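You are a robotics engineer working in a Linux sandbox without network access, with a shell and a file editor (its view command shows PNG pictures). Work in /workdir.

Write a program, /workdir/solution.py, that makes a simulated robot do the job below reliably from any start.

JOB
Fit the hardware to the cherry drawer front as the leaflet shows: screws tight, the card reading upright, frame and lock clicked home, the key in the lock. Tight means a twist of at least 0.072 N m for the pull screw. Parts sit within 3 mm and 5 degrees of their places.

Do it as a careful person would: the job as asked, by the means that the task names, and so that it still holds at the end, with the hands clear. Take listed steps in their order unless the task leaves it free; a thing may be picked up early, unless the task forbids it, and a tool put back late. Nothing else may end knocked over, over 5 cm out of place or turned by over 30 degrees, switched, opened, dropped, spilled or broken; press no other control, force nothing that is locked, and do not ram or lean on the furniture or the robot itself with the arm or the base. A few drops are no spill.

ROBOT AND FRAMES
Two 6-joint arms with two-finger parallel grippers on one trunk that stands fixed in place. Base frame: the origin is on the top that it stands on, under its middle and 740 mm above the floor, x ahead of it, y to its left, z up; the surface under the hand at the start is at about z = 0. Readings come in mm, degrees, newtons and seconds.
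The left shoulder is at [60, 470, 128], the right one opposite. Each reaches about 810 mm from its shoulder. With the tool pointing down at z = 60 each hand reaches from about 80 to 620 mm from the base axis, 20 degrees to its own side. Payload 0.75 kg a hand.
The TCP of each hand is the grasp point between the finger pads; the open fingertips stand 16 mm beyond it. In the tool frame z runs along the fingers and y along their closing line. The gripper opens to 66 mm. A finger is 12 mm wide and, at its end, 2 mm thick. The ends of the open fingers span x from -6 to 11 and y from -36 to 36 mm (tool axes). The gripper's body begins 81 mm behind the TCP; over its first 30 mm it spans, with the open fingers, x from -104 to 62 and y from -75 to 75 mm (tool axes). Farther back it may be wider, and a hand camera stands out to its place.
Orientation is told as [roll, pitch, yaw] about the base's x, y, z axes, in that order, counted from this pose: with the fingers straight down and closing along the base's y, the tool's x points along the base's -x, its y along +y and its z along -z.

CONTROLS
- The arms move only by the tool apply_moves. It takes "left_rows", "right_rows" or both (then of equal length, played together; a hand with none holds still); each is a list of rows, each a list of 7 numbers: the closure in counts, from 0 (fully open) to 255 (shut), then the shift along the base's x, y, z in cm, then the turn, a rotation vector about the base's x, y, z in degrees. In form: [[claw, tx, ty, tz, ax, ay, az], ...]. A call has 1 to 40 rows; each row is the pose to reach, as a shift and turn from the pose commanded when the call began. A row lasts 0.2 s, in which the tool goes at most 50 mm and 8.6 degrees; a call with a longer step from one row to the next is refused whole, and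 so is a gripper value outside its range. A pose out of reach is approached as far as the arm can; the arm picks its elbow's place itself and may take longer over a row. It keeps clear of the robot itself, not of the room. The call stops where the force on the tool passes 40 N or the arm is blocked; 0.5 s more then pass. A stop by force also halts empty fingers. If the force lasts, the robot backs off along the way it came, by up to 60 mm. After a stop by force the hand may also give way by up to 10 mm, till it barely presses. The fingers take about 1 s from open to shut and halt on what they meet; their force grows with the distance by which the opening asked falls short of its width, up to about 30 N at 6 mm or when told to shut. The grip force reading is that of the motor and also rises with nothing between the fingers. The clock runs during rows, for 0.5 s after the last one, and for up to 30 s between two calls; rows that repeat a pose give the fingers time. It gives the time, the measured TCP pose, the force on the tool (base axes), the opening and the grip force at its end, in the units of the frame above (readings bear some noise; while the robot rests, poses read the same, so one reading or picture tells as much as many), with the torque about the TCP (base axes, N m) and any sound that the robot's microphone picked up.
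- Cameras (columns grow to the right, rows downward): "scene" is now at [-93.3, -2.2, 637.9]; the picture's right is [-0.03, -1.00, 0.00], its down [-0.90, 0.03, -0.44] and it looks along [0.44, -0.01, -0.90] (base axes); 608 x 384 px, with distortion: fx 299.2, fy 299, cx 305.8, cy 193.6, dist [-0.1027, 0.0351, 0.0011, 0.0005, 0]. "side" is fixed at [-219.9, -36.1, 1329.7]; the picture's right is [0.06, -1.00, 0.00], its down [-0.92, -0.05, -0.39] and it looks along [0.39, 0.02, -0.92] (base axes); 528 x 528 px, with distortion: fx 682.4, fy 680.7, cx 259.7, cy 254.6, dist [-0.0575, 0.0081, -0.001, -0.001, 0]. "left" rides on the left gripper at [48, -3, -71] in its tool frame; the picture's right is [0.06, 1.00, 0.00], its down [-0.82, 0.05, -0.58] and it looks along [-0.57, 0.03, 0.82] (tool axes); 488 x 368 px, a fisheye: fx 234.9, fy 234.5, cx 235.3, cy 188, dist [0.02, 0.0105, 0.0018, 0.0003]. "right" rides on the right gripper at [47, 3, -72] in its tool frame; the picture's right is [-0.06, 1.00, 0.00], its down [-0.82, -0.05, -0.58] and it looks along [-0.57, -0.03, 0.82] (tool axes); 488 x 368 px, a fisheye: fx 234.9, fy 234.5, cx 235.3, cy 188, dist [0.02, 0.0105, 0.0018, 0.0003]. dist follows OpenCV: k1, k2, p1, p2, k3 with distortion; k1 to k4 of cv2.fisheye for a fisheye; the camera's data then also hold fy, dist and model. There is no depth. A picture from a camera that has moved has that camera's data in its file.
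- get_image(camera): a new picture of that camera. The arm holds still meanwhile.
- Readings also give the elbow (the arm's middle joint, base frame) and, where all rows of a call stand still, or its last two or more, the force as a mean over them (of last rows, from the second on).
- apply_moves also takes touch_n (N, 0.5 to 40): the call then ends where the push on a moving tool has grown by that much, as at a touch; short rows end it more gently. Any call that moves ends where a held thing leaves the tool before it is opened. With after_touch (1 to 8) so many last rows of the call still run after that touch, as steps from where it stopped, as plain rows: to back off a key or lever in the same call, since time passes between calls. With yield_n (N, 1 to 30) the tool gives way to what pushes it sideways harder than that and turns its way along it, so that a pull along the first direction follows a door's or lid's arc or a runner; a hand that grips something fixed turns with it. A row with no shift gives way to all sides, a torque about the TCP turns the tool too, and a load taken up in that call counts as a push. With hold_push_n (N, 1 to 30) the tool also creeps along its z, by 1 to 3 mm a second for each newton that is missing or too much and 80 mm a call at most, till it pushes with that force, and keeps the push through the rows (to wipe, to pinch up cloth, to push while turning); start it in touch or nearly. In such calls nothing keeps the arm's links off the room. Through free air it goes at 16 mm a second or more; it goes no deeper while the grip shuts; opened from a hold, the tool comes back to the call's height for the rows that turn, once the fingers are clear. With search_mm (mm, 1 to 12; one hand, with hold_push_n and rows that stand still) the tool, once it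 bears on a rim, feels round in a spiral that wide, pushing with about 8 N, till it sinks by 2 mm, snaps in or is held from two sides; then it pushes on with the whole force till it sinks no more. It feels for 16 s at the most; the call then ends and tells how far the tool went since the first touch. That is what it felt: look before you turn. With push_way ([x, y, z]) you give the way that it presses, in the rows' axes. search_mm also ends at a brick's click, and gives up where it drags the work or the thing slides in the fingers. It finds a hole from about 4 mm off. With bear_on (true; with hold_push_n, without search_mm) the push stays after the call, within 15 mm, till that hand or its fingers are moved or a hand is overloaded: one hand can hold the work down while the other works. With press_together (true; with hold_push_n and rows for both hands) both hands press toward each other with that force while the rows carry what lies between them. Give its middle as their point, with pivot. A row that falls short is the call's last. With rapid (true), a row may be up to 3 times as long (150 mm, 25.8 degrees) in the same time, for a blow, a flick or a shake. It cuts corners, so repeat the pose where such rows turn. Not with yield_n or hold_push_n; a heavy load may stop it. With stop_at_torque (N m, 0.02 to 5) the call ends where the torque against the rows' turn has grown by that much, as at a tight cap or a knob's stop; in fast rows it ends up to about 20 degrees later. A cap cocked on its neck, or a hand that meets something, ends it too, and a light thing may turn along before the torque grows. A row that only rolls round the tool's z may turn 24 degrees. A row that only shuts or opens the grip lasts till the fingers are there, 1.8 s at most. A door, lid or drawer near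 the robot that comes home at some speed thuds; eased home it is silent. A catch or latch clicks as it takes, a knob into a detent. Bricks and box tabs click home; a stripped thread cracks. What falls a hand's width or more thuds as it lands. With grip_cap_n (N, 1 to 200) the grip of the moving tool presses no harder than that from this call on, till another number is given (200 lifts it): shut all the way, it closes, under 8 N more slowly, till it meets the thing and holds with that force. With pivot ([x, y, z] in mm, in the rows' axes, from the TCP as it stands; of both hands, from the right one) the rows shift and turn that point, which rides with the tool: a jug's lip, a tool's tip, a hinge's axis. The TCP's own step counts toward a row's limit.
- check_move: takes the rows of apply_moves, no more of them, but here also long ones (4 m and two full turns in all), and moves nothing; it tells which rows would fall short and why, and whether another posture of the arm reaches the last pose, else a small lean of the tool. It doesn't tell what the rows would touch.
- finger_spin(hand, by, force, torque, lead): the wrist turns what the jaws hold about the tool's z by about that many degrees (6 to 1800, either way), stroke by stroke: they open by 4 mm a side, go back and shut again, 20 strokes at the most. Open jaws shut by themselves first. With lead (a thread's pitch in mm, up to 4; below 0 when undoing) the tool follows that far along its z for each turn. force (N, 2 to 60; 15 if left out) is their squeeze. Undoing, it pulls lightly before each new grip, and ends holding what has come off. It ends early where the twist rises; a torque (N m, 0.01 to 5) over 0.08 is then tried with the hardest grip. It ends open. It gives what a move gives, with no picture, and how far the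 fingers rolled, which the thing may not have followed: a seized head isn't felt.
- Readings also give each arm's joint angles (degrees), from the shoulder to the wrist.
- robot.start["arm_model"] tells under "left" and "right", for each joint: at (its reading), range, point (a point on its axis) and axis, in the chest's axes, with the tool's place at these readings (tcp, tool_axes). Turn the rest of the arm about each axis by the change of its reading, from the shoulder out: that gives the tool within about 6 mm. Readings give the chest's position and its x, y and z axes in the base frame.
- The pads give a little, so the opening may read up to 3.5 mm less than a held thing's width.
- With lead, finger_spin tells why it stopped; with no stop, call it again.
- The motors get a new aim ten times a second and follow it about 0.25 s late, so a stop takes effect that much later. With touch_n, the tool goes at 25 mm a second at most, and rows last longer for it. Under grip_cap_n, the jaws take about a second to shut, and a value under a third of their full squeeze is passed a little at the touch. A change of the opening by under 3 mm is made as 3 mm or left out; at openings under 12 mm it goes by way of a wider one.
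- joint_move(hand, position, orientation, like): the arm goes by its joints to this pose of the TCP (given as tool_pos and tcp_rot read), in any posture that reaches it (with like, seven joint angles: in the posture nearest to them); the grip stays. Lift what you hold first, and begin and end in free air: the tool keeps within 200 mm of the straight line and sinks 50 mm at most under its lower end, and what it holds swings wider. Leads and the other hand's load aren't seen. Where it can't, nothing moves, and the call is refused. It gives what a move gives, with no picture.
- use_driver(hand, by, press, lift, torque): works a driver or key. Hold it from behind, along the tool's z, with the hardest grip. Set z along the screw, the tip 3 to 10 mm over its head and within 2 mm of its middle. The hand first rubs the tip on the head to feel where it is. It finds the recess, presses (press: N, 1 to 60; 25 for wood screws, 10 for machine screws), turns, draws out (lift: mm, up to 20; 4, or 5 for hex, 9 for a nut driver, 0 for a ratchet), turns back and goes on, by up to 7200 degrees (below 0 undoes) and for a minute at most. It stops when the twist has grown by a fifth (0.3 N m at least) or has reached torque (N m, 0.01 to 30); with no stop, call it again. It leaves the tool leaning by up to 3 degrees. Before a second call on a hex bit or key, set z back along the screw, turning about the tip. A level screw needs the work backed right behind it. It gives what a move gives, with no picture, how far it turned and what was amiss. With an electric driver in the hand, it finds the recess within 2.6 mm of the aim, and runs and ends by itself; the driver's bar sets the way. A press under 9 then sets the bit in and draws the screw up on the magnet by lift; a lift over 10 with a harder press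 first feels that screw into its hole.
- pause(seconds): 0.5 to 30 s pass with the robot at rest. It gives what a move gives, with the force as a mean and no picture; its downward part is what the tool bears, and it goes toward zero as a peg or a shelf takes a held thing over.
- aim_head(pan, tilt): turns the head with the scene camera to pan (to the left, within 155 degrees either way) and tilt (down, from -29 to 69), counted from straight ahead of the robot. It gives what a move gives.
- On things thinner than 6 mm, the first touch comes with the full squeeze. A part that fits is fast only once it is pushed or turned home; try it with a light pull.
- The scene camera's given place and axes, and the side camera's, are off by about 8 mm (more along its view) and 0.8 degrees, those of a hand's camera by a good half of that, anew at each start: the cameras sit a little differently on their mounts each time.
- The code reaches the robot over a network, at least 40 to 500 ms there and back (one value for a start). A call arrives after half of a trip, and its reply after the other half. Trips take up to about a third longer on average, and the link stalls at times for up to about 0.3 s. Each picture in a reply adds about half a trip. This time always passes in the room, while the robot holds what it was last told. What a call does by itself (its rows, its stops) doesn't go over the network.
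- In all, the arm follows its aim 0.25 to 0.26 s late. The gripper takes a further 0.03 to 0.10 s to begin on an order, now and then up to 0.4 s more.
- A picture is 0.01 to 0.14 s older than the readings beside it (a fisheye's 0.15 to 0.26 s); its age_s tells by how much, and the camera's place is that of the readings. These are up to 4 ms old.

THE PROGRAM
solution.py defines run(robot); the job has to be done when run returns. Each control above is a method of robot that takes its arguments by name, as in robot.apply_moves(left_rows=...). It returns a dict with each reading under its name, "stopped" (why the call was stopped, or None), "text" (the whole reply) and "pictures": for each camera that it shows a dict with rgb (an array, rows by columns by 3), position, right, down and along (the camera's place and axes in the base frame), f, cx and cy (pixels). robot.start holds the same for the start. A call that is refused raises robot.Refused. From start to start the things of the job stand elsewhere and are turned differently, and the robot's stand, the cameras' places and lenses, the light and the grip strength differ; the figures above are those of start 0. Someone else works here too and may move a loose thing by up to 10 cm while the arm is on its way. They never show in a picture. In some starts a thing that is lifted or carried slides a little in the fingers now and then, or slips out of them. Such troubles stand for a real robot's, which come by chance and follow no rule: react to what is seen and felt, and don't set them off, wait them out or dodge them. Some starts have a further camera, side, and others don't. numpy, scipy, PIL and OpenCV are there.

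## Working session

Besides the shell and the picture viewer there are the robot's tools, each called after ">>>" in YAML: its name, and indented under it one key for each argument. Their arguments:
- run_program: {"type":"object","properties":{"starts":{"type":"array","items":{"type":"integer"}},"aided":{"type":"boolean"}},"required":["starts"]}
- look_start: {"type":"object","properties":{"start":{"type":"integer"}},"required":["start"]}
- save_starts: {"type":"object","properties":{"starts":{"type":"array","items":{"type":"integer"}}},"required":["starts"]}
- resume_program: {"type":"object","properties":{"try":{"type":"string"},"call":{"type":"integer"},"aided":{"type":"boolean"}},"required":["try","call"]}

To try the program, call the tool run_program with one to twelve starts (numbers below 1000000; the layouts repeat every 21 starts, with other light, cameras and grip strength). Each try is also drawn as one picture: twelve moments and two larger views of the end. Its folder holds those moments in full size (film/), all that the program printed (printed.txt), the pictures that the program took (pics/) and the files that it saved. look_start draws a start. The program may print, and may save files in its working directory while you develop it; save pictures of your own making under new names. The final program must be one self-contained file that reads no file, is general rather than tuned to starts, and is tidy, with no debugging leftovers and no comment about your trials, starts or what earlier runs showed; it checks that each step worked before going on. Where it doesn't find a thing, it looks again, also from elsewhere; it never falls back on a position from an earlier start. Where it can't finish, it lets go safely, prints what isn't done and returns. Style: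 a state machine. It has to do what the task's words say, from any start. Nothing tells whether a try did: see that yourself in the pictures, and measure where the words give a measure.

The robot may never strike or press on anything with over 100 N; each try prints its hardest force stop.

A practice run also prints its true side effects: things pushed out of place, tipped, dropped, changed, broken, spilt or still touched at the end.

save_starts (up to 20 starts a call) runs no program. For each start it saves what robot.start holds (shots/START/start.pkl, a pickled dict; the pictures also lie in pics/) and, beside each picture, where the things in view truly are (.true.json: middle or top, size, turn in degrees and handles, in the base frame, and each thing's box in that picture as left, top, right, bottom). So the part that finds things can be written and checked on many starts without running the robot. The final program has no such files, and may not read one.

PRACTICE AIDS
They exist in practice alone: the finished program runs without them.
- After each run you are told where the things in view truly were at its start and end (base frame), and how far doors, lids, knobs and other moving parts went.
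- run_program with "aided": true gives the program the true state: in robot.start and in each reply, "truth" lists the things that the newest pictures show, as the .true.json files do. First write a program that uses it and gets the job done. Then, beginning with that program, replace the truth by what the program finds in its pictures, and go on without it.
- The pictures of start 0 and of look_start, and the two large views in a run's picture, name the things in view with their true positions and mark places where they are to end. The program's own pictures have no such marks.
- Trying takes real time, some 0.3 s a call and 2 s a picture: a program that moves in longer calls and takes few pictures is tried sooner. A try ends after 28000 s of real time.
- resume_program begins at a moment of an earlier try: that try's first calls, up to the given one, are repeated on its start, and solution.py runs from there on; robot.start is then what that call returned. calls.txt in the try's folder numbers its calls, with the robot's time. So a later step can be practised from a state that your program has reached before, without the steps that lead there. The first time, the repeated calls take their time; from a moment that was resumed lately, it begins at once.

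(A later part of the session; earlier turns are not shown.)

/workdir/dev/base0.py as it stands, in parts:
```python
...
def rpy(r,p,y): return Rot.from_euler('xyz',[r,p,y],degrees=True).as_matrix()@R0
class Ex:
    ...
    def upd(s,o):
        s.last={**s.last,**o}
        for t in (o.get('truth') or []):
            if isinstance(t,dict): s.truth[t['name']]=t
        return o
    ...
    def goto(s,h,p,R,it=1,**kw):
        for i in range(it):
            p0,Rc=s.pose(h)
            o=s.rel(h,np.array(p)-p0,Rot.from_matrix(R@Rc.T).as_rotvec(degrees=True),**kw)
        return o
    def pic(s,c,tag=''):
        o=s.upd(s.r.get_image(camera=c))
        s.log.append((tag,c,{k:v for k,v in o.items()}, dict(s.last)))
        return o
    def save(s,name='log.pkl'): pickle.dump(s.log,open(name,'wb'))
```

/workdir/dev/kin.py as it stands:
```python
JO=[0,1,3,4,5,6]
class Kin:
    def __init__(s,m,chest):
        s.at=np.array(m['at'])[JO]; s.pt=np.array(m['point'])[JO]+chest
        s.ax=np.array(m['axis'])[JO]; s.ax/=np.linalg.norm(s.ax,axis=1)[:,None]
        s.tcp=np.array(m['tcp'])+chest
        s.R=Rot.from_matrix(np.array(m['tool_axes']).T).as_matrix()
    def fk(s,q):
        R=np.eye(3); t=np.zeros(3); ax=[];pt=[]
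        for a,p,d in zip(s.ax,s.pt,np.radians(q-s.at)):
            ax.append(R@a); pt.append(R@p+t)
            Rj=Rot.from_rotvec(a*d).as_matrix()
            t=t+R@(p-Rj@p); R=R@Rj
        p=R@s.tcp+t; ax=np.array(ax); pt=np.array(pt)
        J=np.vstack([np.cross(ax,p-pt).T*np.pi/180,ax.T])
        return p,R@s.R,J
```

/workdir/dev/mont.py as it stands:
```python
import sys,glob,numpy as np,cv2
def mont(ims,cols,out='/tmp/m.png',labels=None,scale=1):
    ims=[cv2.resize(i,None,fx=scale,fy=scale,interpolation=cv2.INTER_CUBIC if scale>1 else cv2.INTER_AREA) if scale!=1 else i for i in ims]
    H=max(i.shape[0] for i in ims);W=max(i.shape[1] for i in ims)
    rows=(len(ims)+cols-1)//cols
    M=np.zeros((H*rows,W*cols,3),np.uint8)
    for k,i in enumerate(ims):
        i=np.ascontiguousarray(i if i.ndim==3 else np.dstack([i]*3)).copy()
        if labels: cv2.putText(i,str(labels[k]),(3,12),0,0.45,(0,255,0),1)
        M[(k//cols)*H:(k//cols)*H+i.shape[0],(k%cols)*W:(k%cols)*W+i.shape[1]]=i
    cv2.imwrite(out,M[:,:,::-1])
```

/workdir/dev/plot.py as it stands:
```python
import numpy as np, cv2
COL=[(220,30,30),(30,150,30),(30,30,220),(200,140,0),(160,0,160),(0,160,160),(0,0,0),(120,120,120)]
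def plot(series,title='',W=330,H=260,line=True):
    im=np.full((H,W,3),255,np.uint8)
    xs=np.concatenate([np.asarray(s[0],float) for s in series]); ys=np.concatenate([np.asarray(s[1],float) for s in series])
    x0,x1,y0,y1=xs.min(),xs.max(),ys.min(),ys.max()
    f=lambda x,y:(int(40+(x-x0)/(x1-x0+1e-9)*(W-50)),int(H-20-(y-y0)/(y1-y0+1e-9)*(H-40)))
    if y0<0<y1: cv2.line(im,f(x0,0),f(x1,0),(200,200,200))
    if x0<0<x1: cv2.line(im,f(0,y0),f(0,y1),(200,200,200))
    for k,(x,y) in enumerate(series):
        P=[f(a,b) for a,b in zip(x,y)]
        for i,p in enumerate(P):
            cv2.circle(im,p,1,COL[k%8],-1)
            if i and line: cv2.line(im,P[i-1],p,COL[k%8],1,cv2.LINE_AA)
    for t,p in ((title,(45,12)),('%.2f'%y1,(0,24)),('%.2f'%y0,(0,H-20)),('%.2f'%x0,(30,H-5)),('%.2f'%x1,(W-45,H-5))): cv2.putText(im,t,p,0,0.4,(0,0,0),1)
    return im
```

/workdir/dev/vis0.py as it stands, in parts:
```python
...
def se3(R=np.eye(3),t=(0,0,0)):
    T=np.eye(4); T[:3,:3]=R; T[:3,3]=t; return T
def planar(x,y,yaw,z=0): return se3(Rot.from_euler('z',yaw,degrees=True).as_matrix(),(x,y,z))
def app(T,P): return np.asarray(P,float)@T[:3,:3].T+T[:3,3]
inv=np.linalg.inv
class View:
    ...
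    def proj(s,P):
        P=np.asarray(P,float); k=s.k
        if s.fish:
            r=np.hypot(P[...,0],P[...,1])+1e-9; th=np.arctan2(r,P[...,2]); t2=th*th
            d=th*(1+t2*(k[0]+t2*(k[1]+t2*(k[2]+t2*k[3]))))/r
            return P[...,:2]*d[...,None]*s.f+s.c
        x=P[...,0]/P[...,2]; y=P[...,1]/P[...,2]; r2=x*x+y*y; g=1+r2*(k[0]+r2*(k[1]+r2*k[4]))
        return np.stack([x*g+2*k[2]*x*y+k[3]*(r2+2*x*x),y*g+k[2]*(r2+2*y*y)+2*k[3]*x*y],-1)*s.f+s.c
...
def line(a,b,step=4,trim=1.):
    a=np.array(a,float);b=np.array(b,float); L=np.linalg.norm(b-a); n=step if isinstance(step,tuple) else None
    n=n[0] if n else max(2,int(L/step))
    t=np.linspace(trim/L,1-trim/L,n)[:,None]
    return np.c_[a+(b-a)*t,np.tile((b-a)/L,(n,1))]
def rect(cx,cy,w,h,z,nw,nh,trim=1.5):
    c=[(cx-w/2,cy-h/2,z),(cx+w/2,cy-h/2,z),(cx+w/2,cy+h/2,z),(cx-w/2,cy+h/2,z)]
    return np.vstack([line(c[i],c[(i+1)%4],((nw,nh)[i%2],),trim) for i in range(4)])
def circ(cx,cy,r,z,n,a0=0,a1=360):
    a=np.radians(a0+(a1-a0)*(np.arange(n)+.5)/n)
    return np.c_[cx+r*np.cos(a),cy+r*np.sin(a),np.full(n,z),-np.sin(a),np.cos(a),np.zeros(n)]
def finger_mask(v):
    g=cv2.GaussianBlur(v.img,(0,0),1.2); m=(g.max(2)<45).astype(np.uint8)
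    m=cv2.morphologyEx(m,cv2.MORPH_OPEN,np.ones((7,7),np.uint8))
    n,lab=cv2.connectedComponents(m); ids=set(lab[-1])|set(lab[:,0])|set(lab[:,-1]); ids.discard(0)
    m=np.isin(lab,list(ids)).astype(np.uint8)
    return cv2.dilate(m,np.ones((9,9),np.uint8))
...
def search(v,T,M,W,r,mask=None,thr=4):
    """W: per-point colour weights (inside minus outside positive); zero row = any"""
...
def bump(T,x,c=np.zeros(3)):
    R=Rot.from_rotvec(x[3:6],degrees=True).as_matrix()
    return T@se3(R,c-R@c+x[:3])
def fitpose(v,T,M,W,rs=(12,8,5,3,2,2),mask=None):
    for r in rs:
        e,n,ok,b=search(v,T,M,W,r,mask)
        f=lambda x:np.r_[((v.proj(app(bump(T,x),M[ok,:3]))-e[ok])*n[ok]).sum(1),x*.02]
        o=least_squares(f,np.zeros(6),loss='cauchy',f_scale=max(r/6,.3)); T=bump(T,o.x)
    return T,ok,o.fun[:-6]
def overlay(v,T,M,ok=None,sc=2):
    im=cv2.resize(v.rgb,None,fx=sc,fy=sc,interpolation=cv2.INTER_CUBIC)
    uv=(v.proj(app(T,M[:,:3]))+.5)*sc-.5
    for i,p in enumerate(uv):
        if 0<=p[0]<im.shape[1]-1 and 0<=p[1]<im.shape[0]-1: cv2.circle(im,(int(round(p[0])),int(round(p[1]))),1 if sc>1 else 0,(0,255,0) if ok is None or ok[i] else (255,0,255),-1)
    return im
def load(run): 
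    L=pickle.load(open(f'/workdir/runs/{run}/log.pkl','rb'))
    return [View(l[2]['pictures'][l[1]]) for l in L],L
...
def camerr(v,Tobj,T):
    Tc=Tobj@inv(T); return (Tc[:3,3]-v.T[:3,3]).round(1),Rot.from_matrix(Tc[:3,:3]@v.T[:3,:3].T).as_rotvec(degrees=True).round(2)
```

View /tmp/m.png

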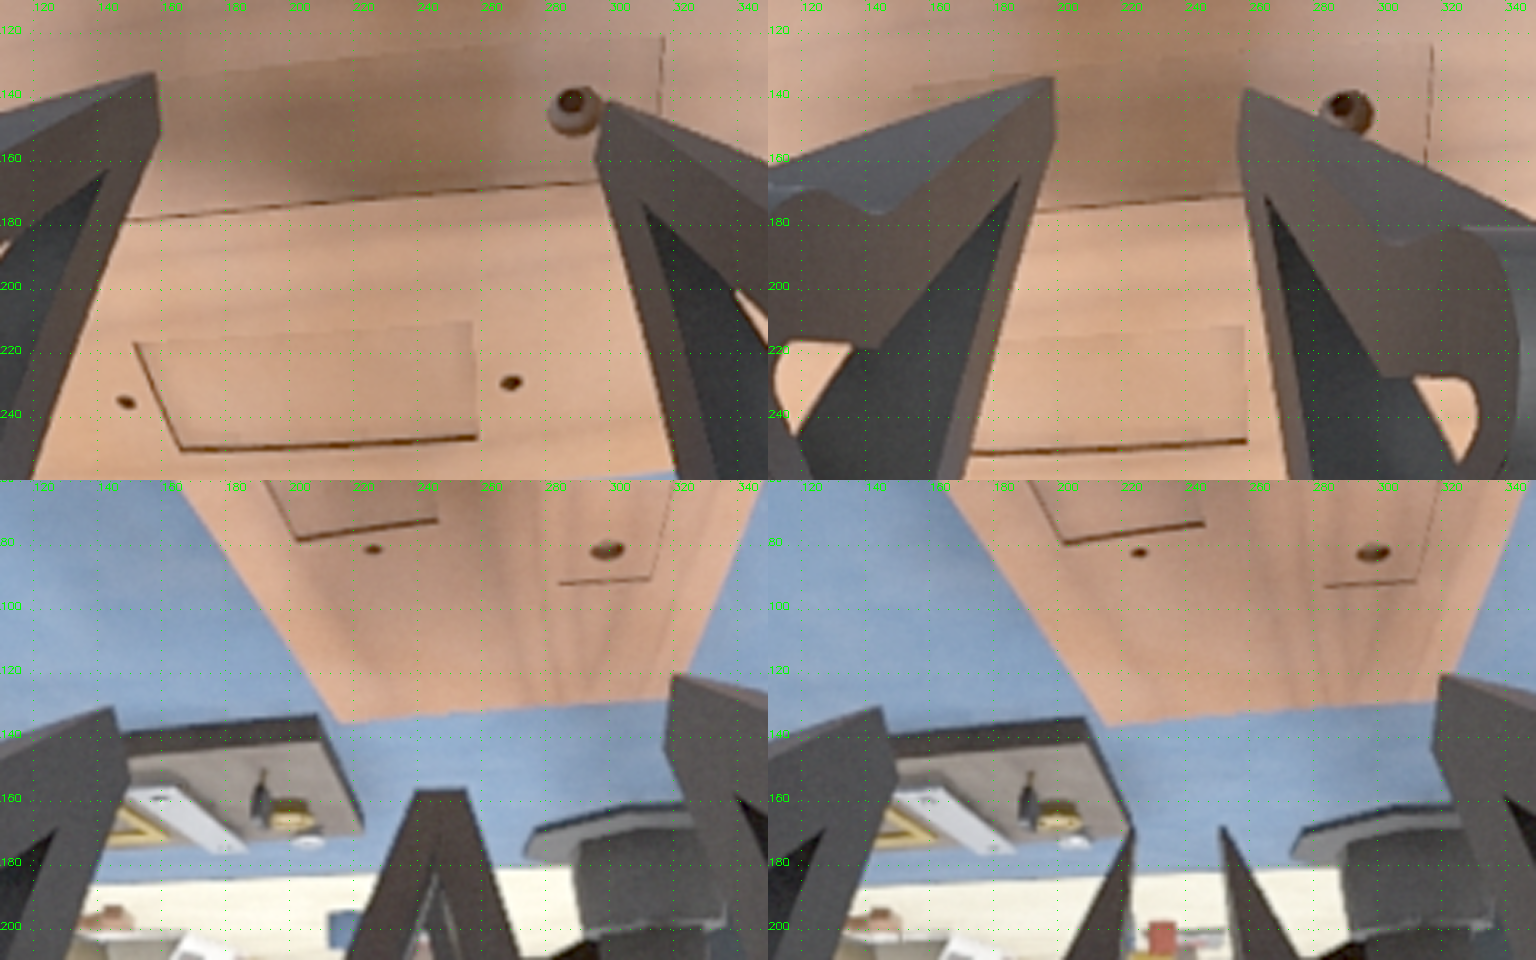

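```bash
cd /workdir/dev; cat > g4.py <<'EOF'
from vis0 import *
R0=np.diag([-1.,1,-1])
def tool(o,h): return se3(Rot.from_euler('xyz',o[h+'_tcp_rot'],degrees=True).as_matrix()@R0,o[h+'_tool_pos'])
def fing(p,w):
    G=[]
    for s in(-1,1):
        y=s*(w/2+p['g'])
        A=np.array([p['hw'],y,16]);B=np.array([-p['hw'],y,16]); C=B+40*np.array([-p['a'],s*p['b'],-1]); A2=A+[0,s*p['t'],0]; D=A2+25*np.array([p['a'],s*p['c'],-1])
        for nm,a,b,n in(('tip',A,B,8),('far',B,C,24),('out',D,A2,14)):
            if s<0: a,b=b,a
            G.append((nm,line(a,b,(n,),1.2)))
    return np.vstack([g[1] for g in G]),np.concatenate([[g[0]]*len(g[1]) for g in G])
par=dict(g=0,hw=5,a=.35,b=0,t=.5,c=.45)
sets=[]
for run in('007_start0','007_start4'):
    V,L=load(run)
    for h,ii in(('left',range(0,5)),('right',range(10,15))):
        T0=inv(V[ii[0]].T)@tool(L[ii[0]][3],h)
        sets.append([T0,T0,[(V[i],L[i][3][h+'_grip_width']) for i in ii]])
W=np.array([-.33]*3)
for it,r in enumerate((25,20,14,10,6,4,3,2,2)):
    free=[] if it<2 else list(par)
    obs=[[search(v,S[1],fing(par,w)[0],np.tile(W,(92,1)),r,thr=12) for v,w in S[2]] for S in sets]
    def f(x):
        p={**par,**{k:par[k]+d for k,d in zip(free,x)}}; out=[]
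        for i,(S,ob) in enumerate(zip(sets,obs)):
            T=bump(S[1],x[len(free)+6*i:][:6])
            for (v,w),(e,n,ok,b) in zip(S[2],ob): out.append(((v.proj(app(T,fing(p,w)[0][ok,:3]))-e[ok])*n[ok]).sum(1))
        pri=[Rot.from_matrix((inv(S[0])@bump(S[1],x[len(free)+6*i:][:6]))[:3,:3]).as_rotvec(degrees=True)*(.4 if it>2 else 3) for i,S in enumerate(sets)]
        return np.r_[np.concatenate(out),np.concatenate(pri)]
    o=least_squares(f,np.zeros(len(free)+24),loss='soft_l1' if it<4 else 'cauchy',f_scale=max(.3,r/6),max_nfev=15)
    par.update({k:par[k]+d for k,d in zip(free,o.x)})
    for i,S in enumerate(sets): S[1]=bump(S[1],o.x[len(free)+6*i:][:6])
print({k:round(v,3) for k,v in par.items()},1.48*np.median(np.abs(o.fun)))
for S in sets:
    D=inv(S[0])@S[1]; print(inv(S[0])[:3,3].round(1),inv(S[1])[:3,3].round(1),D[:3,3].round(1),Rot.from_matrix(D[:3,:3]).as_rotvec(degrees=True).round(2),S[2][0][0].f,S[2][0][0].c)
mont([overlay(S[2][k][0],S[1],fing(par,S[2][k][1])[0],None,3)[330:800,300:1100] for S in sets[:3:2] for k in(0,3)],2)
pickle.dump([S[1] for S in sets],open('/tmp/he.pkl','wb'))
EOF
python3 g4.py
```

```text
{'g': np.float64(-0.102), 'hw': np.float64(4.9), 'a': np.float64(0.28), 'b': np.float64(0.098), 't': np.float64(2.4), 'c': np.float64(0.429)} 0.13509104890338958
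[ 47.9  -2.3 -70.1] [ 53.    0.1 -80.3] [ 0.9 -2.9 13.8] [0.04 4.19 0.58] [234.9 234.5] [235.3 188. ]
[ 47.    3.8 -71.2] [ 39.6   4.1 -62.5] [12.7  0.3 -5.7] [-0.51  4.69 -0.13] [234.9 234.5] [235.3 188. ]
[ 48.2  -2.  -70.4] [ 49.3  -1.4 -62.7] [ 3.6 -1.3 -4.2] [0.53 4.19 0.17] [234.9 234.5] [235.3 188. ]
[ 48.8   3.9 -71.2] [ 49.3  10.8 -67. ] [ 4.1 -6.3 -0.9] [-0.43  3.92 -0.11] [234.9 234.5] [235.3 188. ]
```

View /tmp/m.png

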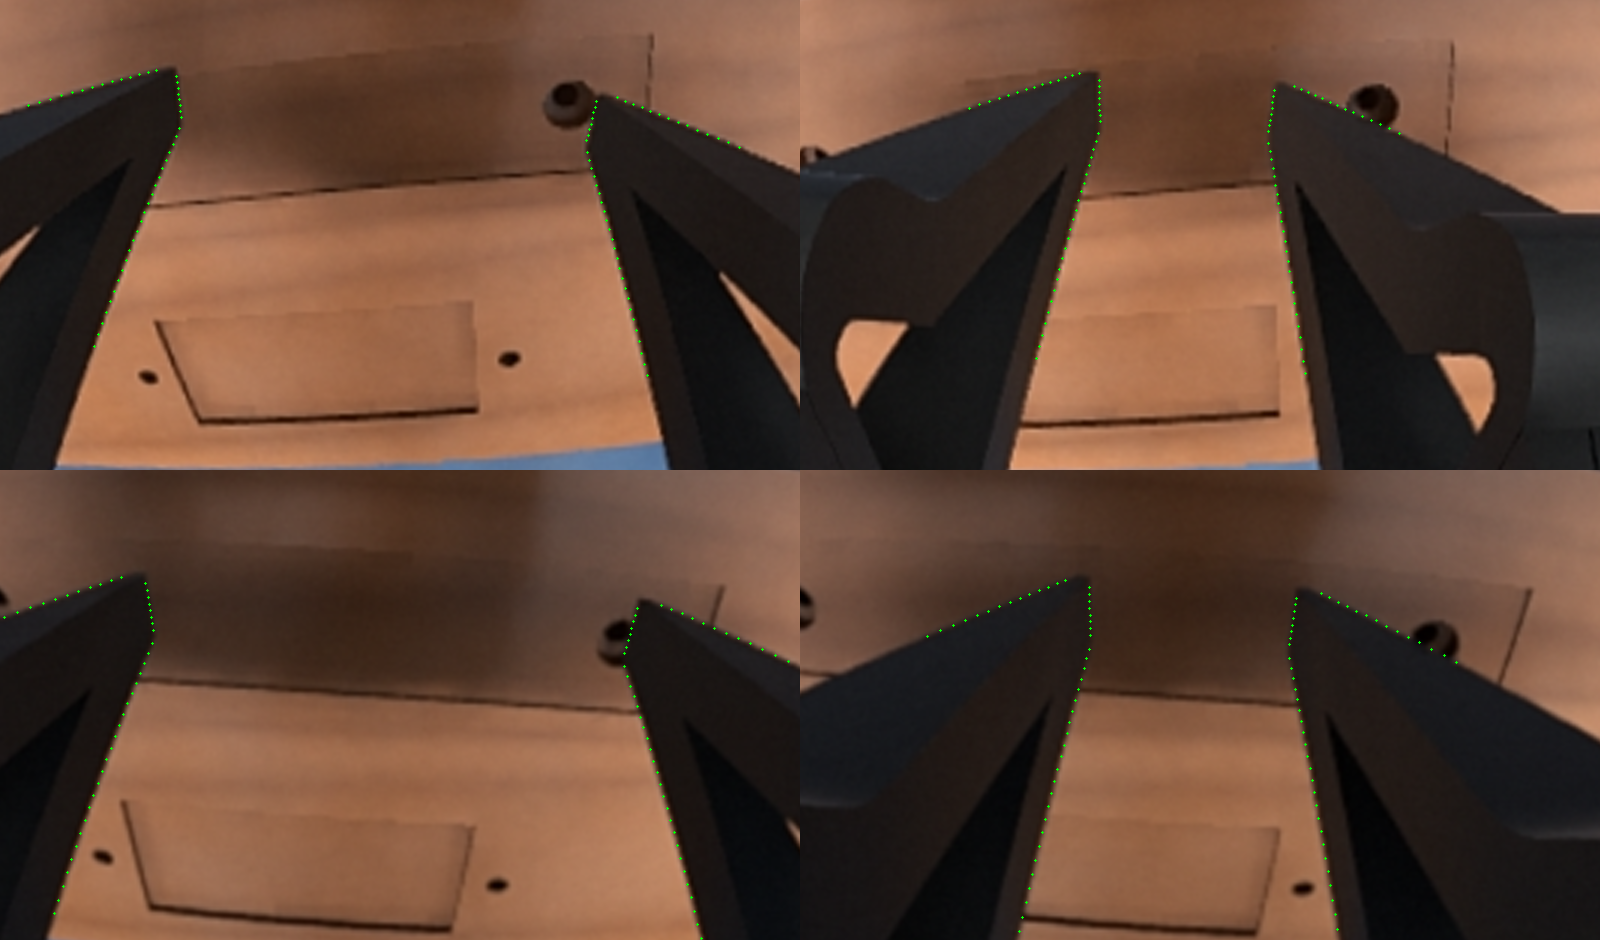

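```bash
cd /workdir/dev; sed -i "s/A=np.array(\[p\['hw'\],y,16\]);B=np.array(\[-p\['hw'\],y,16\])/A=np.array([p['hw'],y+s*p['ty'],16+p['tz']]);B=np.array([-p['hw'],y-s*p['ty'],16-p['tz']])/; s/np.array(\[p\['a'\],s\*p\['c'\],-1\])/np.array([p['a2'],s*p['c'],-1])/; s/par=dict(g=0,hw=5,a=.35,b=0,t=.5,c=.45)/par=dict(g=0,hw=5,a=.35,b=0.09,t=2,c=.45,a2=.25,tz=0,ty=0)/" g4.py; python3 g4.py
```

```text
{'g': np.float64(-0.064), 'hw': np.float64(4.833), 'a': np.float64(0.369), 'b': np.float64(0.103), 't': np.float64(1.923), 'c': np.float64(0.431), 'a2': np.float64(0.199), 'tz': np.float64(0.132), 'ty': np.float64(0.058)} 0.13923779710992684
[ 47.9  -2.3 -70.1] [ 45.8   0.1 -84.1] [ 2.1 -2.9 13.9] [ 0.07 -0.03  0.58] [234.9 234.5] [235.3 188. ]
[ 47.    3.8 -71.2] [ 33.7   4.2 -65.3] [13.8  0.3 -5.6] [-0.52  0.41 -0.11] [234.9 234.5] [235.3 188. ]
[ 48.2  -2.  -70.4] [ 43.4  -1.4 -66.2] [ 4.8 -1.3 -4.2] [ 0.54 -0.02  0.15] [234.9 234.5] [235.3 188. ]
[ 48.8   3.9 -71.2] [ 43.1  10.9 -70.6] [ 5.3 -6.3 -0.8] [-0.48 -0.33 -0.09] [234.9 234.5] [235.3 188. ]
```

```bash
cd /workdir
cat dev/base0.py dev/kin.py > solution.py; cat >> solution.py <<'EOF'
def run(robot):
    e=Ex(robot); h='left'
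    K=Kin(robot.start['arm_model'][h],np.array([0,0,128.]))
    e.goto('right',[250,-250,230],rpy(0,0,0))
    e.goto('left',[250,10,60],rpy(0,0,0),it=2)
    log=[]
    def step(j,d):
        q=np.array(e.last[h+'_joint angles'])[JO]; dq=np.zeros(6); dq[j]=d
        x=K.fk(q)[2]@dq
        o=e.upd(robot.apply_moves(left_rows=[[0,*map(float,x[:3]/10),*map(float,x[3:])]]))
        log.append((j,d,{k:v for k,v in o.items() if k not in('pictures','truth')}))
    for j,d,n in ((0,0,3),(0,.02,12),(4,.04,16),(1,.08,24),(2,.05,18),(3,.05,12),(5,.05,10)):
        for sg in (1,-1):
            for k in range(n if sg>0 else int(n*1.5)):
                step(j,sg*d)
            e.pic(h,str(len(log)))
    pickle.dump((robot.start['arm_model'],log),open('fr.pkl','wb')); e.save()
EOF
```

```text
(no output)
```

>>> run_program:
  starts: [0]

```text
start 0: the program ran to its end; ended at 196 s after 254 calls; force stops 0; side effects: none; picture: runs/008_start0/film.png
truly, at the start (base frame, mm): cherry drawer front middle [232.0, -15.0, 10.0], turned -83.0 degrees; pull backplate middle [387.0, 289.0, 26.0], turned -88.0 degrees; drawer pull middle [503.0, 293.0, 31.0], turned -88.0 degrees; label card middle [183.0, -358.0, 31.0], turned -52.0 degrees; lock ring middle [328.0, 288.0, 26.0], turned -88.0 degrees; drawer key middle [331.0, 228.0, 25.0], turned -88.0 degrees; pull screw middle [234.0, -257.0, 32.0], turned -78.0 degrees; pull screw middle [273.0, -249.0, 32.0], turned -78.0 degrees; card frame middle [448.0, 291.0, 16.0], turned -88.0 degrees; drawer lock middle [326.0, 348.0, 16.0], turned -88.0 degrees; hardware board middle [413.0, 290.0, 14.0], turned -88.0 degrees; electric cross screwdriver middle [382.0, -285.0, 159.0], turned -99.0 degrees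; way bar (green end pushed in: it drives in; red: o middle [377.0, -284.0, 108.0], slid to 5.0 (shut -5.0, open 5.0); electric cross screwdriver shaft middle [383.0, -285.0, 55.0], turned to -0.0 degrees (shut 0.0, open 360.0); screw block middle [253.0, -253.0, 15.0], turned -78.0 degrees; cross screwdriver middle [370.0, -367.0, 101.0], turned -99.0 degrees
truly, at the end (base frame, mm): cherry drawer front middle [232.0, -15.0, 10.0], turned -83.0 degrees; pull backplate middle [387.0, 289.0, 26.0], turned -88.0 degrees; drawer pull middle [503.0, 293.0, 31.0], turned -88.0 degrees; label card middle [183.0, -358.0, 31.0], turned -52.0 degrees; lock ring middle [328.0, 288.0, 26.0], turned -88.0 degrees; drawer key middle [331.0, 228.0, 25.0], turned -88.0 degrees; pull screw middle [234.0, -257.0, 32.0], turned -78.0 degrees; pull screw middle [273.0, -249.0, 32.0], turned -78.0 degrees; card frame middle [448.0, 291.0, 16.0], turned -88.0 degrees; drawer lock middle [326.0, 348.0, 16.0], turned -88.0 degrees; electric cross screwdriver middle [382.0, -285.0, 159.0], turned -99.0 degrees; way bar (green end pushed in: it drives in; red: o middle [377.0, -284.0, 108.0], slid to 5.0 (shut -5.0, open 5.0); cross screwdriver middle [370.0, -367.0, 101.0], turned -99.0 degrees; screw block middle [253.0, -253.0, 15.0], turned -78.0 degrees; tool block middle [376.0, -327.0, 35.0], turned -99.0 degrees; card rest middle [183.0, -358.0, 15.0], turned -52.0 degrees
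truly, parts that move: way bar (green end pushed in: it drives in; red: o slides from -5 (shut) to 5 (open) mm: 5 at the start, 5 to 5 on the way, 5 at the end; electric cross screwdriver shaft turns from 0 (shut) to 360 (open) degrees: -0 at the start, -0 to -0 on the way, -0 at the end
```

```bash
cd /workdir; cat > dev/fr2.py <<'EOF'
exec(open('dev/base0.py').read()); exec(open('dev/kin.py').read())
import sys,glob; sys.path.insert(0,'dev')
from plot import plot; from mont import mont
run=sorted(glob.glob('runs/*_start0'))[-1]
m,log=pickle.load(open(f'{run}/fr.pkl','rb')); h='left'
K=Kin(m[h],np.array([0,0,128.]))
def ik(o):
    q=np.array(o[h+'_joint angles'])[JO]; p,R,J=K.fk(q)
    x=np.r_[np.array(o[h+'_tool_pos'])-p,Rot.from_matrix(rpy(*o[h+'_tcp_rot'])@R.T).as_rotvec(degrees=True)]
    A=np.vstack([J/np.r_[[.1]*3,[.1]*3][:,None],np.eye(6)/.1]); return q+np.linalg.lstsq(A,np.r_[x/.1,np.zeros(6)],rcond=None)[0]
Q=np.array([ik(o) for j,d,o in log]); P=np.array([o[h+'_tool_pos'] for j,d,o in log])
C=np.cumsum([np.eye(6)[j]*d for j,d,o in log],0)
t=np.arange(len(Q))
ims=[plot([(t,Q[:,j]-Q[0,j]),(t,C[:,j])],f'j{j}',W=600,H=260) for j in range(6)]
from vis0 import *
V,L=load(run.split('/')[1]); TF=planar(232,-15,-83)
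D=[-.33]*3
G=[(rect(0,0,340,144,19,60,30),[.5,0,-.5])]+[(circ(s*60,-34,5.2,17.8,14),D) for s in(-1,1)]+[(circ(s*47,32,2.5,19,10),D) for s in(-1,1)]
M=np.vstack([g[0] for g in G]); W=np.vstack([np.tile(g[1],(len(g[0]),1)) for g in G]); E=None
for v,l in zip(V,L):
    T=inv(v.T)@TF if E is None else inv(v.T@E)@TF
    T,ok,r=fitpose(v,T,M,W,(30,20,12,8,5,3,2) if E is None else (5,3,2),finger_mask(v)); E=inv(v.T)@TF@inv(T)
    Tc=TF@inv(T); tip=[0,0,95]
    print(l[0],ok.sum(),np.std(r).round(2),(app(Tc,tip)-app(v.T,tip)).round(2),camerr(v,TF,T)[1],l[3]['left_tool_pos'])
mont(ims,3)
EOF
python3 dev/fr2.py
```

```text
3 95 0.14 [-1.67  3.45 12.51] [-0.23  0.74 -1.96] [250.2, 10.4, 60.4]
7 97 0.15 [-1.77  3.46 12.54] [-0.21  0.71 -1.96] [250.4, 9.9, 60.1]
19 101 0.16 [-1.7   3.54 12.37] [-0.23  0.7  -1.96] [247.7, 8.8, 58.9]
37 98 0.13 [-1.59  3.41 12.51] [-0.24  0.69 -1.97] [249.3, 9.4, 57.4]
53 99 0.14 [-1.83  3.47 12.61] [-0.26  0.74 -1.97] [248.8, 11.2, 57.9]
77 95 0.15 [-1.8   3.47 12.52] [-0.23  0.73 -1.95] [250.2, 9.6, 55.9]
101 86 0.14 [-1.64  3.31 13.12] [-0.3   0.77 -1.96] [251.1, 10.3, 46.4]
137 90 0.13 [-1.64  3.33 12.84] [-0.25  0.76 -1.96] [250.0, 10.0, 50.0]
155 94 0.15 [-1.74  3.34 12.59] [-0.26  0.73 -1.95] [248.8, 12.0, 52.1]
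182 94 0.13 [-1.76  3.53 12.69] [-0.26  0.73 -1.99] [250.6, 7.3, 60.4]
194 100 0.2 [-1.6   3.74 12.5 ] [-0.23  0.68 -1.96] [249.4, 5.4, 61.3]
212 91 0.12 [-1.8   3.79 12.42] [-0.24  0.7  -1.97] [251.6, 6.6, 62.4]
222 91 0.14 [-2.    3.71 12.47] [-0.23  0.72 -1.96] [252.3, 7.1, 62.9]
237 96 0.14 [-1.91  3.59 12.34] [-0.2   0.66 -1.99] [252.8, 6.5, 63.8]
```

View /tmp/m.png

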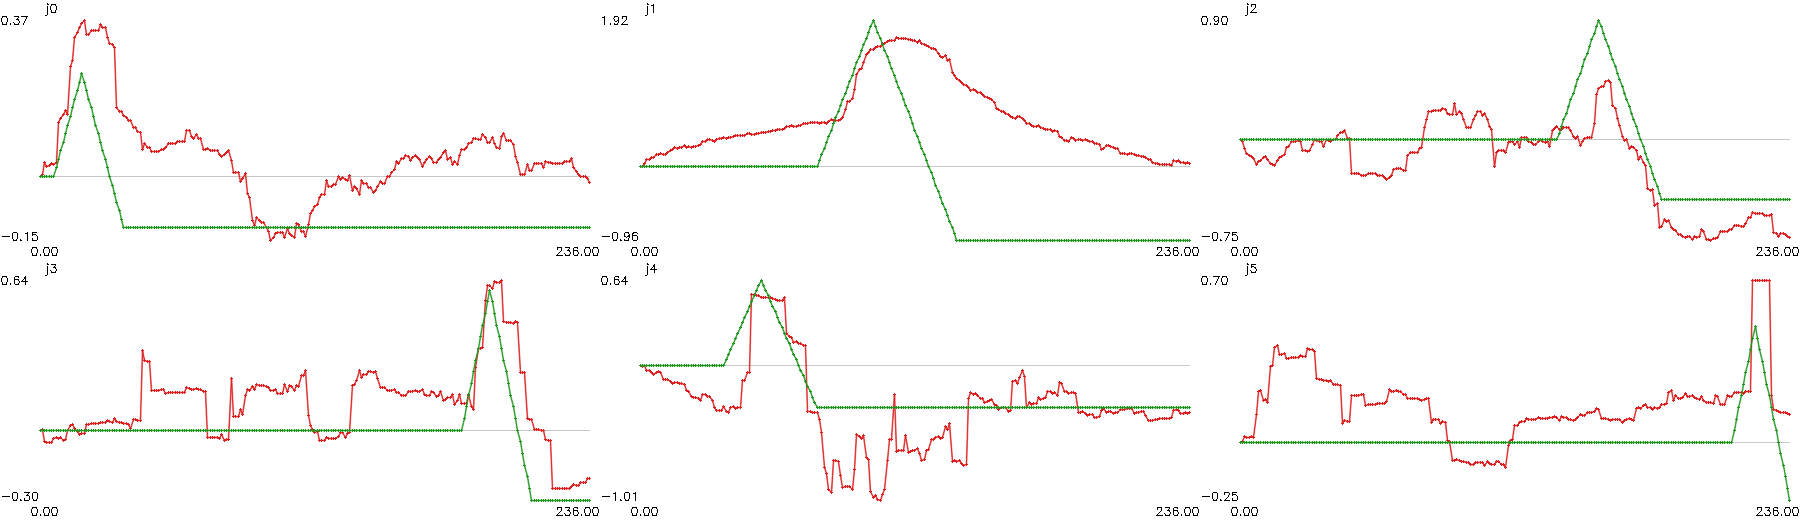

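```bash
cd /workdir; cat > dev/fr3.py <<'EOF'
src=open('dev/fr2.py').read().split('ims=')[0]; exec(src)
q=Q[0]; p,R,J=K.fk(q); rad=(p-[60,470,0])*[1,1,0]; rad/=np.linalg.norm(rad); tan=np.cross([0,0,1],rad); B=np.array([rad,tan,[0,0,1]])
X=(P-P[0])@B.T; XC=(C@J[:3].T)@B.T
F=np.array([o[h+'_contact_force'] for j,d,o in log])@B.T; Mo=np.array([o[h+'_moment'] for j,d,o in log])@B.T
RR=np.array([Rot.from_matrix(rpy(*o[h+'_tcp_rot'])@R.T).as_rotvec(degrees=True) for j,d,o in log])@B.T; RC=(C@J[3:].T)@B.T
ims=[plot([(t,X[:,k]),(t,XC[:,k])],'pos '+'rtz'[k],W=640,H=230) for k in range(3)]+[plot([(t,RR[:,k]),(t,RC[:,k])],'rot '+'rtz'[k],W=640,H=230) for k in range(3)]+[plot([(t,F[:,k])],'F '+'rtz'[k],W=640,H=230) for k in range(3)]
mont(ims,3)
EOF
python3 dev/fr3.py
```

```text
(no output)
```

View /tmp/m.png

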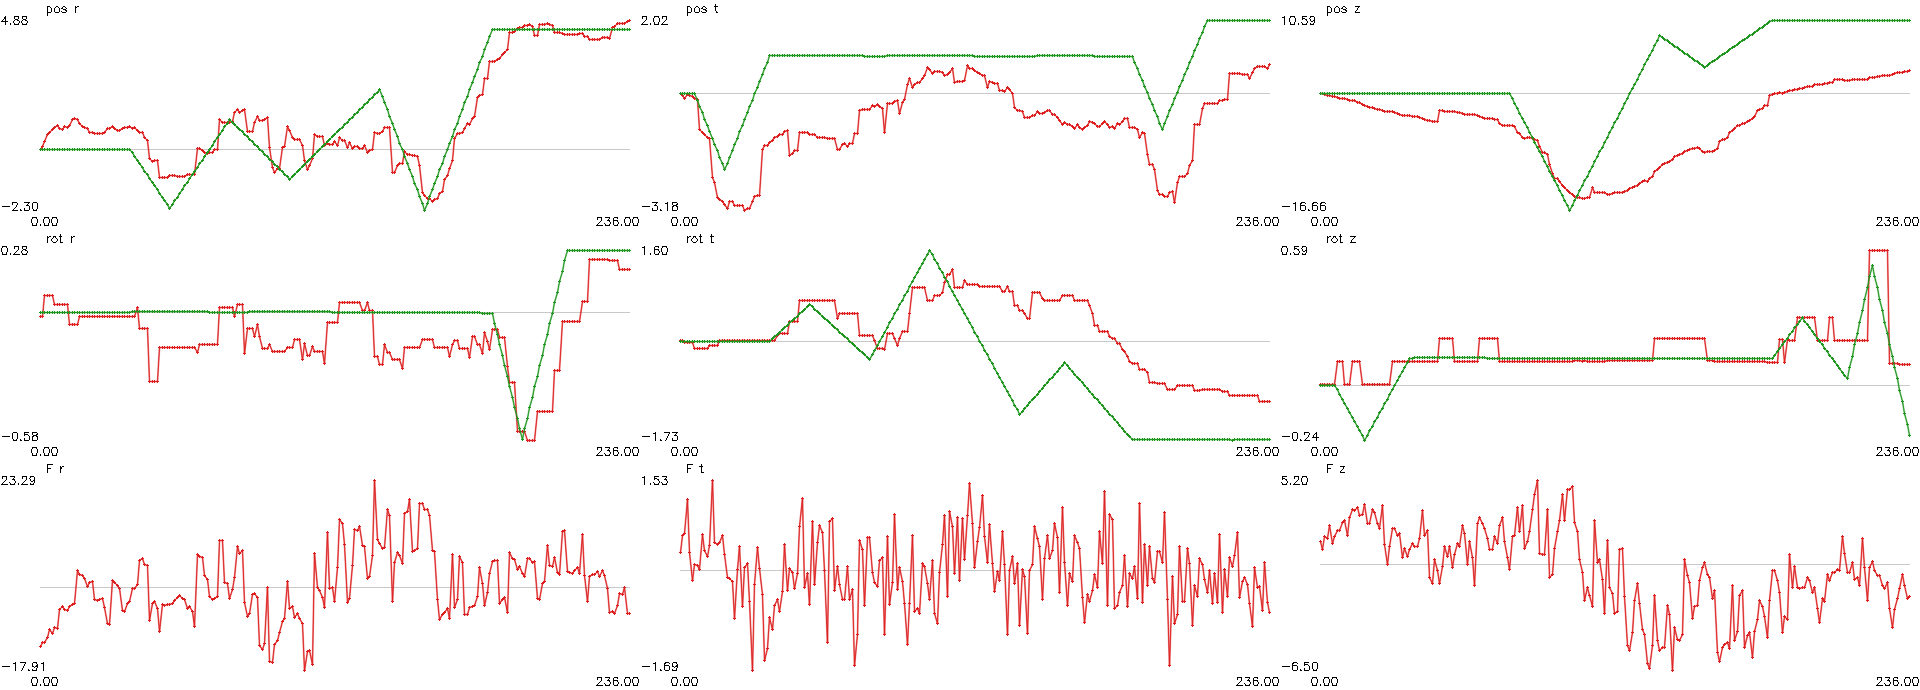

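```bash
cd /workdir; cat dev/base0.py dev/kin.py > solution.py; cat >> solution.py <<'EOF'
def run(robot):
    e=Ex(robot); h='left'
    e.goto('right',[250,-250,230],rpy(0,0,0))
    e.goto('left',[250,10,70],rpy(0,0,-90),it=2)
    rad=np.array([190,-460,0.]); rad/=np.linalg.norm(rad); tan=np.cross([0,0,1],rad); B=np.array([rad,tan,[0,0,1]])
    log=[]
    paths={'a':[(0,0,20),(0,0,20),(0,0,13),(0,0,7),(0,0,0)],
           'b':[(0,0,20),(0,0,20),(0,0,0)],
           'c':[(4,3,20),(4,3,20),(2.6,2,13),(1.3,1,7),(0,0,0)],
           'd':[(-4,3,24),(-4,3,24),(-3,2.2,18),(-2,1.5,12),(-1,.7,6),(-.5,.3,3),(0,0,0)],
           'e':[(3,2,8),(-2.5,-1.6,-6),(2,1.3,5),(-1.6,-1,-4),(1.2,.8,3),(-.8,-.5,-2),(.4,.2,1),(0,0,0)]}
    for name,path in paths.items():
        for d in [(0,0)]*5+[(.2,.2)]*8+[(-.2,-.2)]*8:
            off=np.round(np.array([*d,0])@B,1)
            rows=[[0,*map(float,np.round(np.array(p)@B+off,1)/10),0,0,0] for p in path]
            o=e.upd(robot.apply_moves(left_rows=rows))
            log.append((name,B@off,B@o['left_tool_pos'],o['left_tcp_rot']))
    pickle.dump(log,open('fr.pkl','wb'))
EOF
```

```text
(no output)
```

>>> run_program:
  starts: [0]
  aided: true

```text
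start 0: the program ran to its end; ended at 186 s after 108 calls; force stops 0; side effects: none; picture: runs/009_start0/film.png
truly, at the start (base frame, mm): cherry drawer front middle [232.0, -15.0, 10.0], turned -83.0 degrees; pull backplate middle [387.0, 289.0, 26.0], turned -88.0 degrees; drawer pull middle [503.0, 293.0, 31.0], turned -88.0 degrees; label card middle [183.0, -358.0, 31.0], turned -52.0 degrees; lock ring middle [328.0, 288.0, 26.0], turned -88.0 degrees; drawer key middle [331.0, 228.0, 25.0], turned -88.0 degrees; pull screw middle [234.0, -257.0, 32.0], turned -78.0 degrees; pull screw middle [273.0, -249.0, 32.0], turned -78.0 degrees; card frame middle [448.0, 291.0, 16.0], turned -88.0 degrees; drawer lock middle [326.0, 348.0, 16.0], turned -88.0 degrees; hardware board middle [413.0, 290.0, 14.0], turned -88.0 degrees; electric cross screwdriver middle [382.0, -285.0, 159.0], turned -99.0 degrees; way bar (green end pushed in: it drives in; red: o middle [377.0, -284.0, 108.0], slid to 5.0 (shut -5.0, open 5.0); electric cross screwdriver shaft middle [383.0, -285.0, 55.0], turned to -0.0 degrees (shut 0.0, open 360.0); screw block middle [253.0, -253.0, 15.0], turned -78.0 degrees; cross screwdriver middle [370.0, -367.0, 101.0], turned -99.0 degrees
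truly, at the end (base frame, mm): cherry drawer front middle [232.0, -15.0, 10.0], turned -83.0 degrees; pull backplate middle [387.0, 289.0, 26.0], turned -88.0 degrees; drawer pull middle [503.0, 293.0, 31.0], turned -88.0 degrees; label card middle [183.0, -358.0, 31.0], turned -52.0 degrees; lock ring middle [328.0, 288.0, 26.0], turned -88.0 degrees; drawer key middle [331.0, 228.0, 25.0], turned -88.0 degrees; pull screw middle [234.0, -257.0, 32.0], turned -78.0 degrees; pull screw middle [273.0, -249.0, 32.0], turned -78.0 degrees; card frame middle [448.0, 291.0, 16.0], turned -88.0 degrees; drawer lock middle [326.0, 348.0, 16.0], turned -88.0 degrees; electric cross screwdriver middle [382.0, -285.0, 159.0], turned -99.0 degrees; way bar (green end pushed in: it drives in; red: o middle [377.0, -284.0, 108.0], slid to 5.0 (shut -5.0, open 5.0); cross screwdriver middle [370.0, -367.0, 101.0], turned -99.0 degrees; screw block middle [253.0, -253.0, 15.0], turned -78.0 degrees; tool block middle [376.0, -327.0, 35.0], turned -99.0 degrees; card rest middle [183.0, -358.0, 15.0], turned -52.0 degrees
truly, parts that move: way bar (green end pushed in: it drives in; red: o slides from -5 (shut) to 5 (open) mm: 5 at the start, 5 to 5 on the way, 5 at the end; electric cross screwdriver shaft turns from 0 (shut) to 360 (open) degrees: -0 at the start, -0 to -0 on the way, -0 at the end
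```

```bash
cd /workdir; cat > dev/fr4.py <<'EOF'
import sys,glob,pickle,numpy as np; sys.path.insert(0,'dev')
from plot import plot; from mont import mont
run=sorted(glob.glob('runs/*_start0'))[-1]
log=pickle.load(open(f'{run}/fr.pkl','rb'))
C=np.cumsum([l[1] for l in log],0); X=np.array([l[2] for l in log]); X-=X[0]; t=np.arange(len(X))
for i in range(0,len(X),21): print(log[i][0],np.std((X-C)[i+2:i+21],0).round(2),np.std([l[3] for l in log[i+2:i+21]],0).round(2))
mont([plot([(t,X[:,k]),(t,C[:,k])],'pos '+'rtz'[k],W=600,H=260) for k in range(3)],3)
EOF
python3 dev/fr4.py
```

```text
a [0.7  0.42 1.77] [0.08 0.19 0.  ]
b [0.95 0.5  1.75] [0.09 0.2  0.  ]
c [0.49 0.41 1.39] [0.07 0.15 0.  ]
d [0.46 0.31 1.01] [0.05 0.11 0.  ]
e [0.47 0.33 1.36] [0.06 0.13 0.  ]
```

View /tmp/m.png

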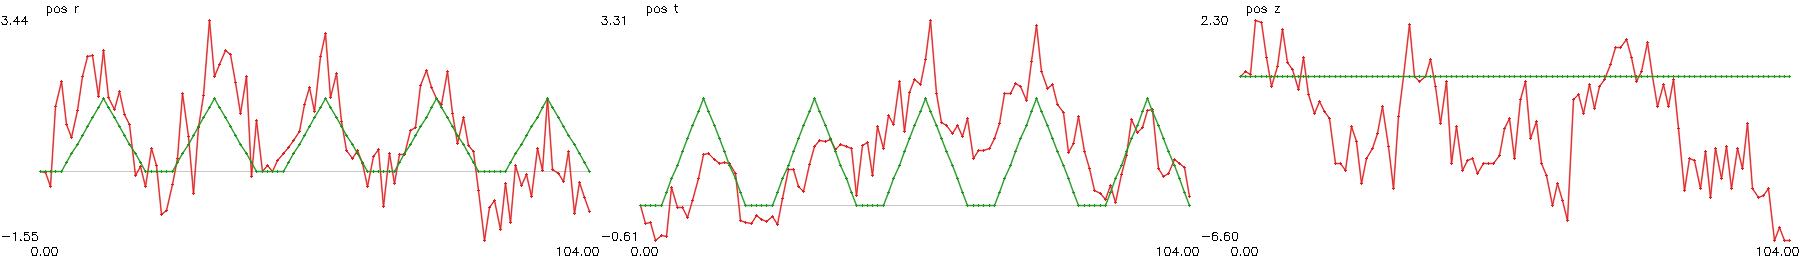

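```bash
cd /workdir
cat dev/base0.py > solution.py; cat >> solution.py <<'EOF'
def run(robot):
    e=Ex(robot)
    def go(h,p,R,tag=None,cam=None):
        o=e.goto(h,p,R,it=2); print(h,p,o[h+'_tool_pos'],o[h+'_tcp_rot'],o[h+'_joint angles'],o['stopped'])
        if tag: e.pic(cam or h,tag)
    e.goto('right',[260,-110,260],rpy(0,0,0)); go('right',[240,-470,290],rpy(0,0,0)); go('left',[240,470,290],rpy(0,0,0))
    for pan,tilt in ((0,60),(-25,55)):
        robot.aim_head(pan=pan,tilt=tilt); e.pic('scene','survey')
    go('right',[200,-250,200],rpy(0,0,0))
    look=lambda a,yaw=-90: rpy(-a,0,0)@R0@rpy(0,0,yaw)
    go('left',[220,100,200],look(0)); go('left',[220,60,150],look(45),'grip0')
    go('right',[200,-250,200],rpy(0,0,-90),'grip-90','left')
    go('left',[250,150,200],look(0))
    go('right',[235,-230,120],rpy(0,0,-90),'screws'); go('right',[245,-240,90],rpy(0,0,-90),'screws')
    go('right',[245,-240,90],rpy(0,0,90),'screws')
    go('right',[200,-330,110],rpy(0,0,90),'card'); go('right',[185,-350,80],rpy(0,0,128),'card')
    go('right',[200,-330,110],rpy(0,0,0)); go('right',[190,-330,110],rpy(0,0,-52),'card'); go('right',[183,-358,65],rpy(0,0,-52),'card')
    go('right',[200,-330,150],rpy(0,0,0))
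    go('right',[250,-250,290],rpy(0,0,0)); go('right',[340,-285,280],rpy(0,0,-9),'driver'); go('right',[382,-285,270],rpy(0,0,-9),'driver')
    go('right',[382,-265,290],rpy(0,0,-99),'driver'); go('right',[382,-285,265],rpy(0,0,-99),'driver')
    go('right',[382,-285,290],rpy(0,0,81),'driver')
    e.save()
EOF
```

```text
(no output)
```

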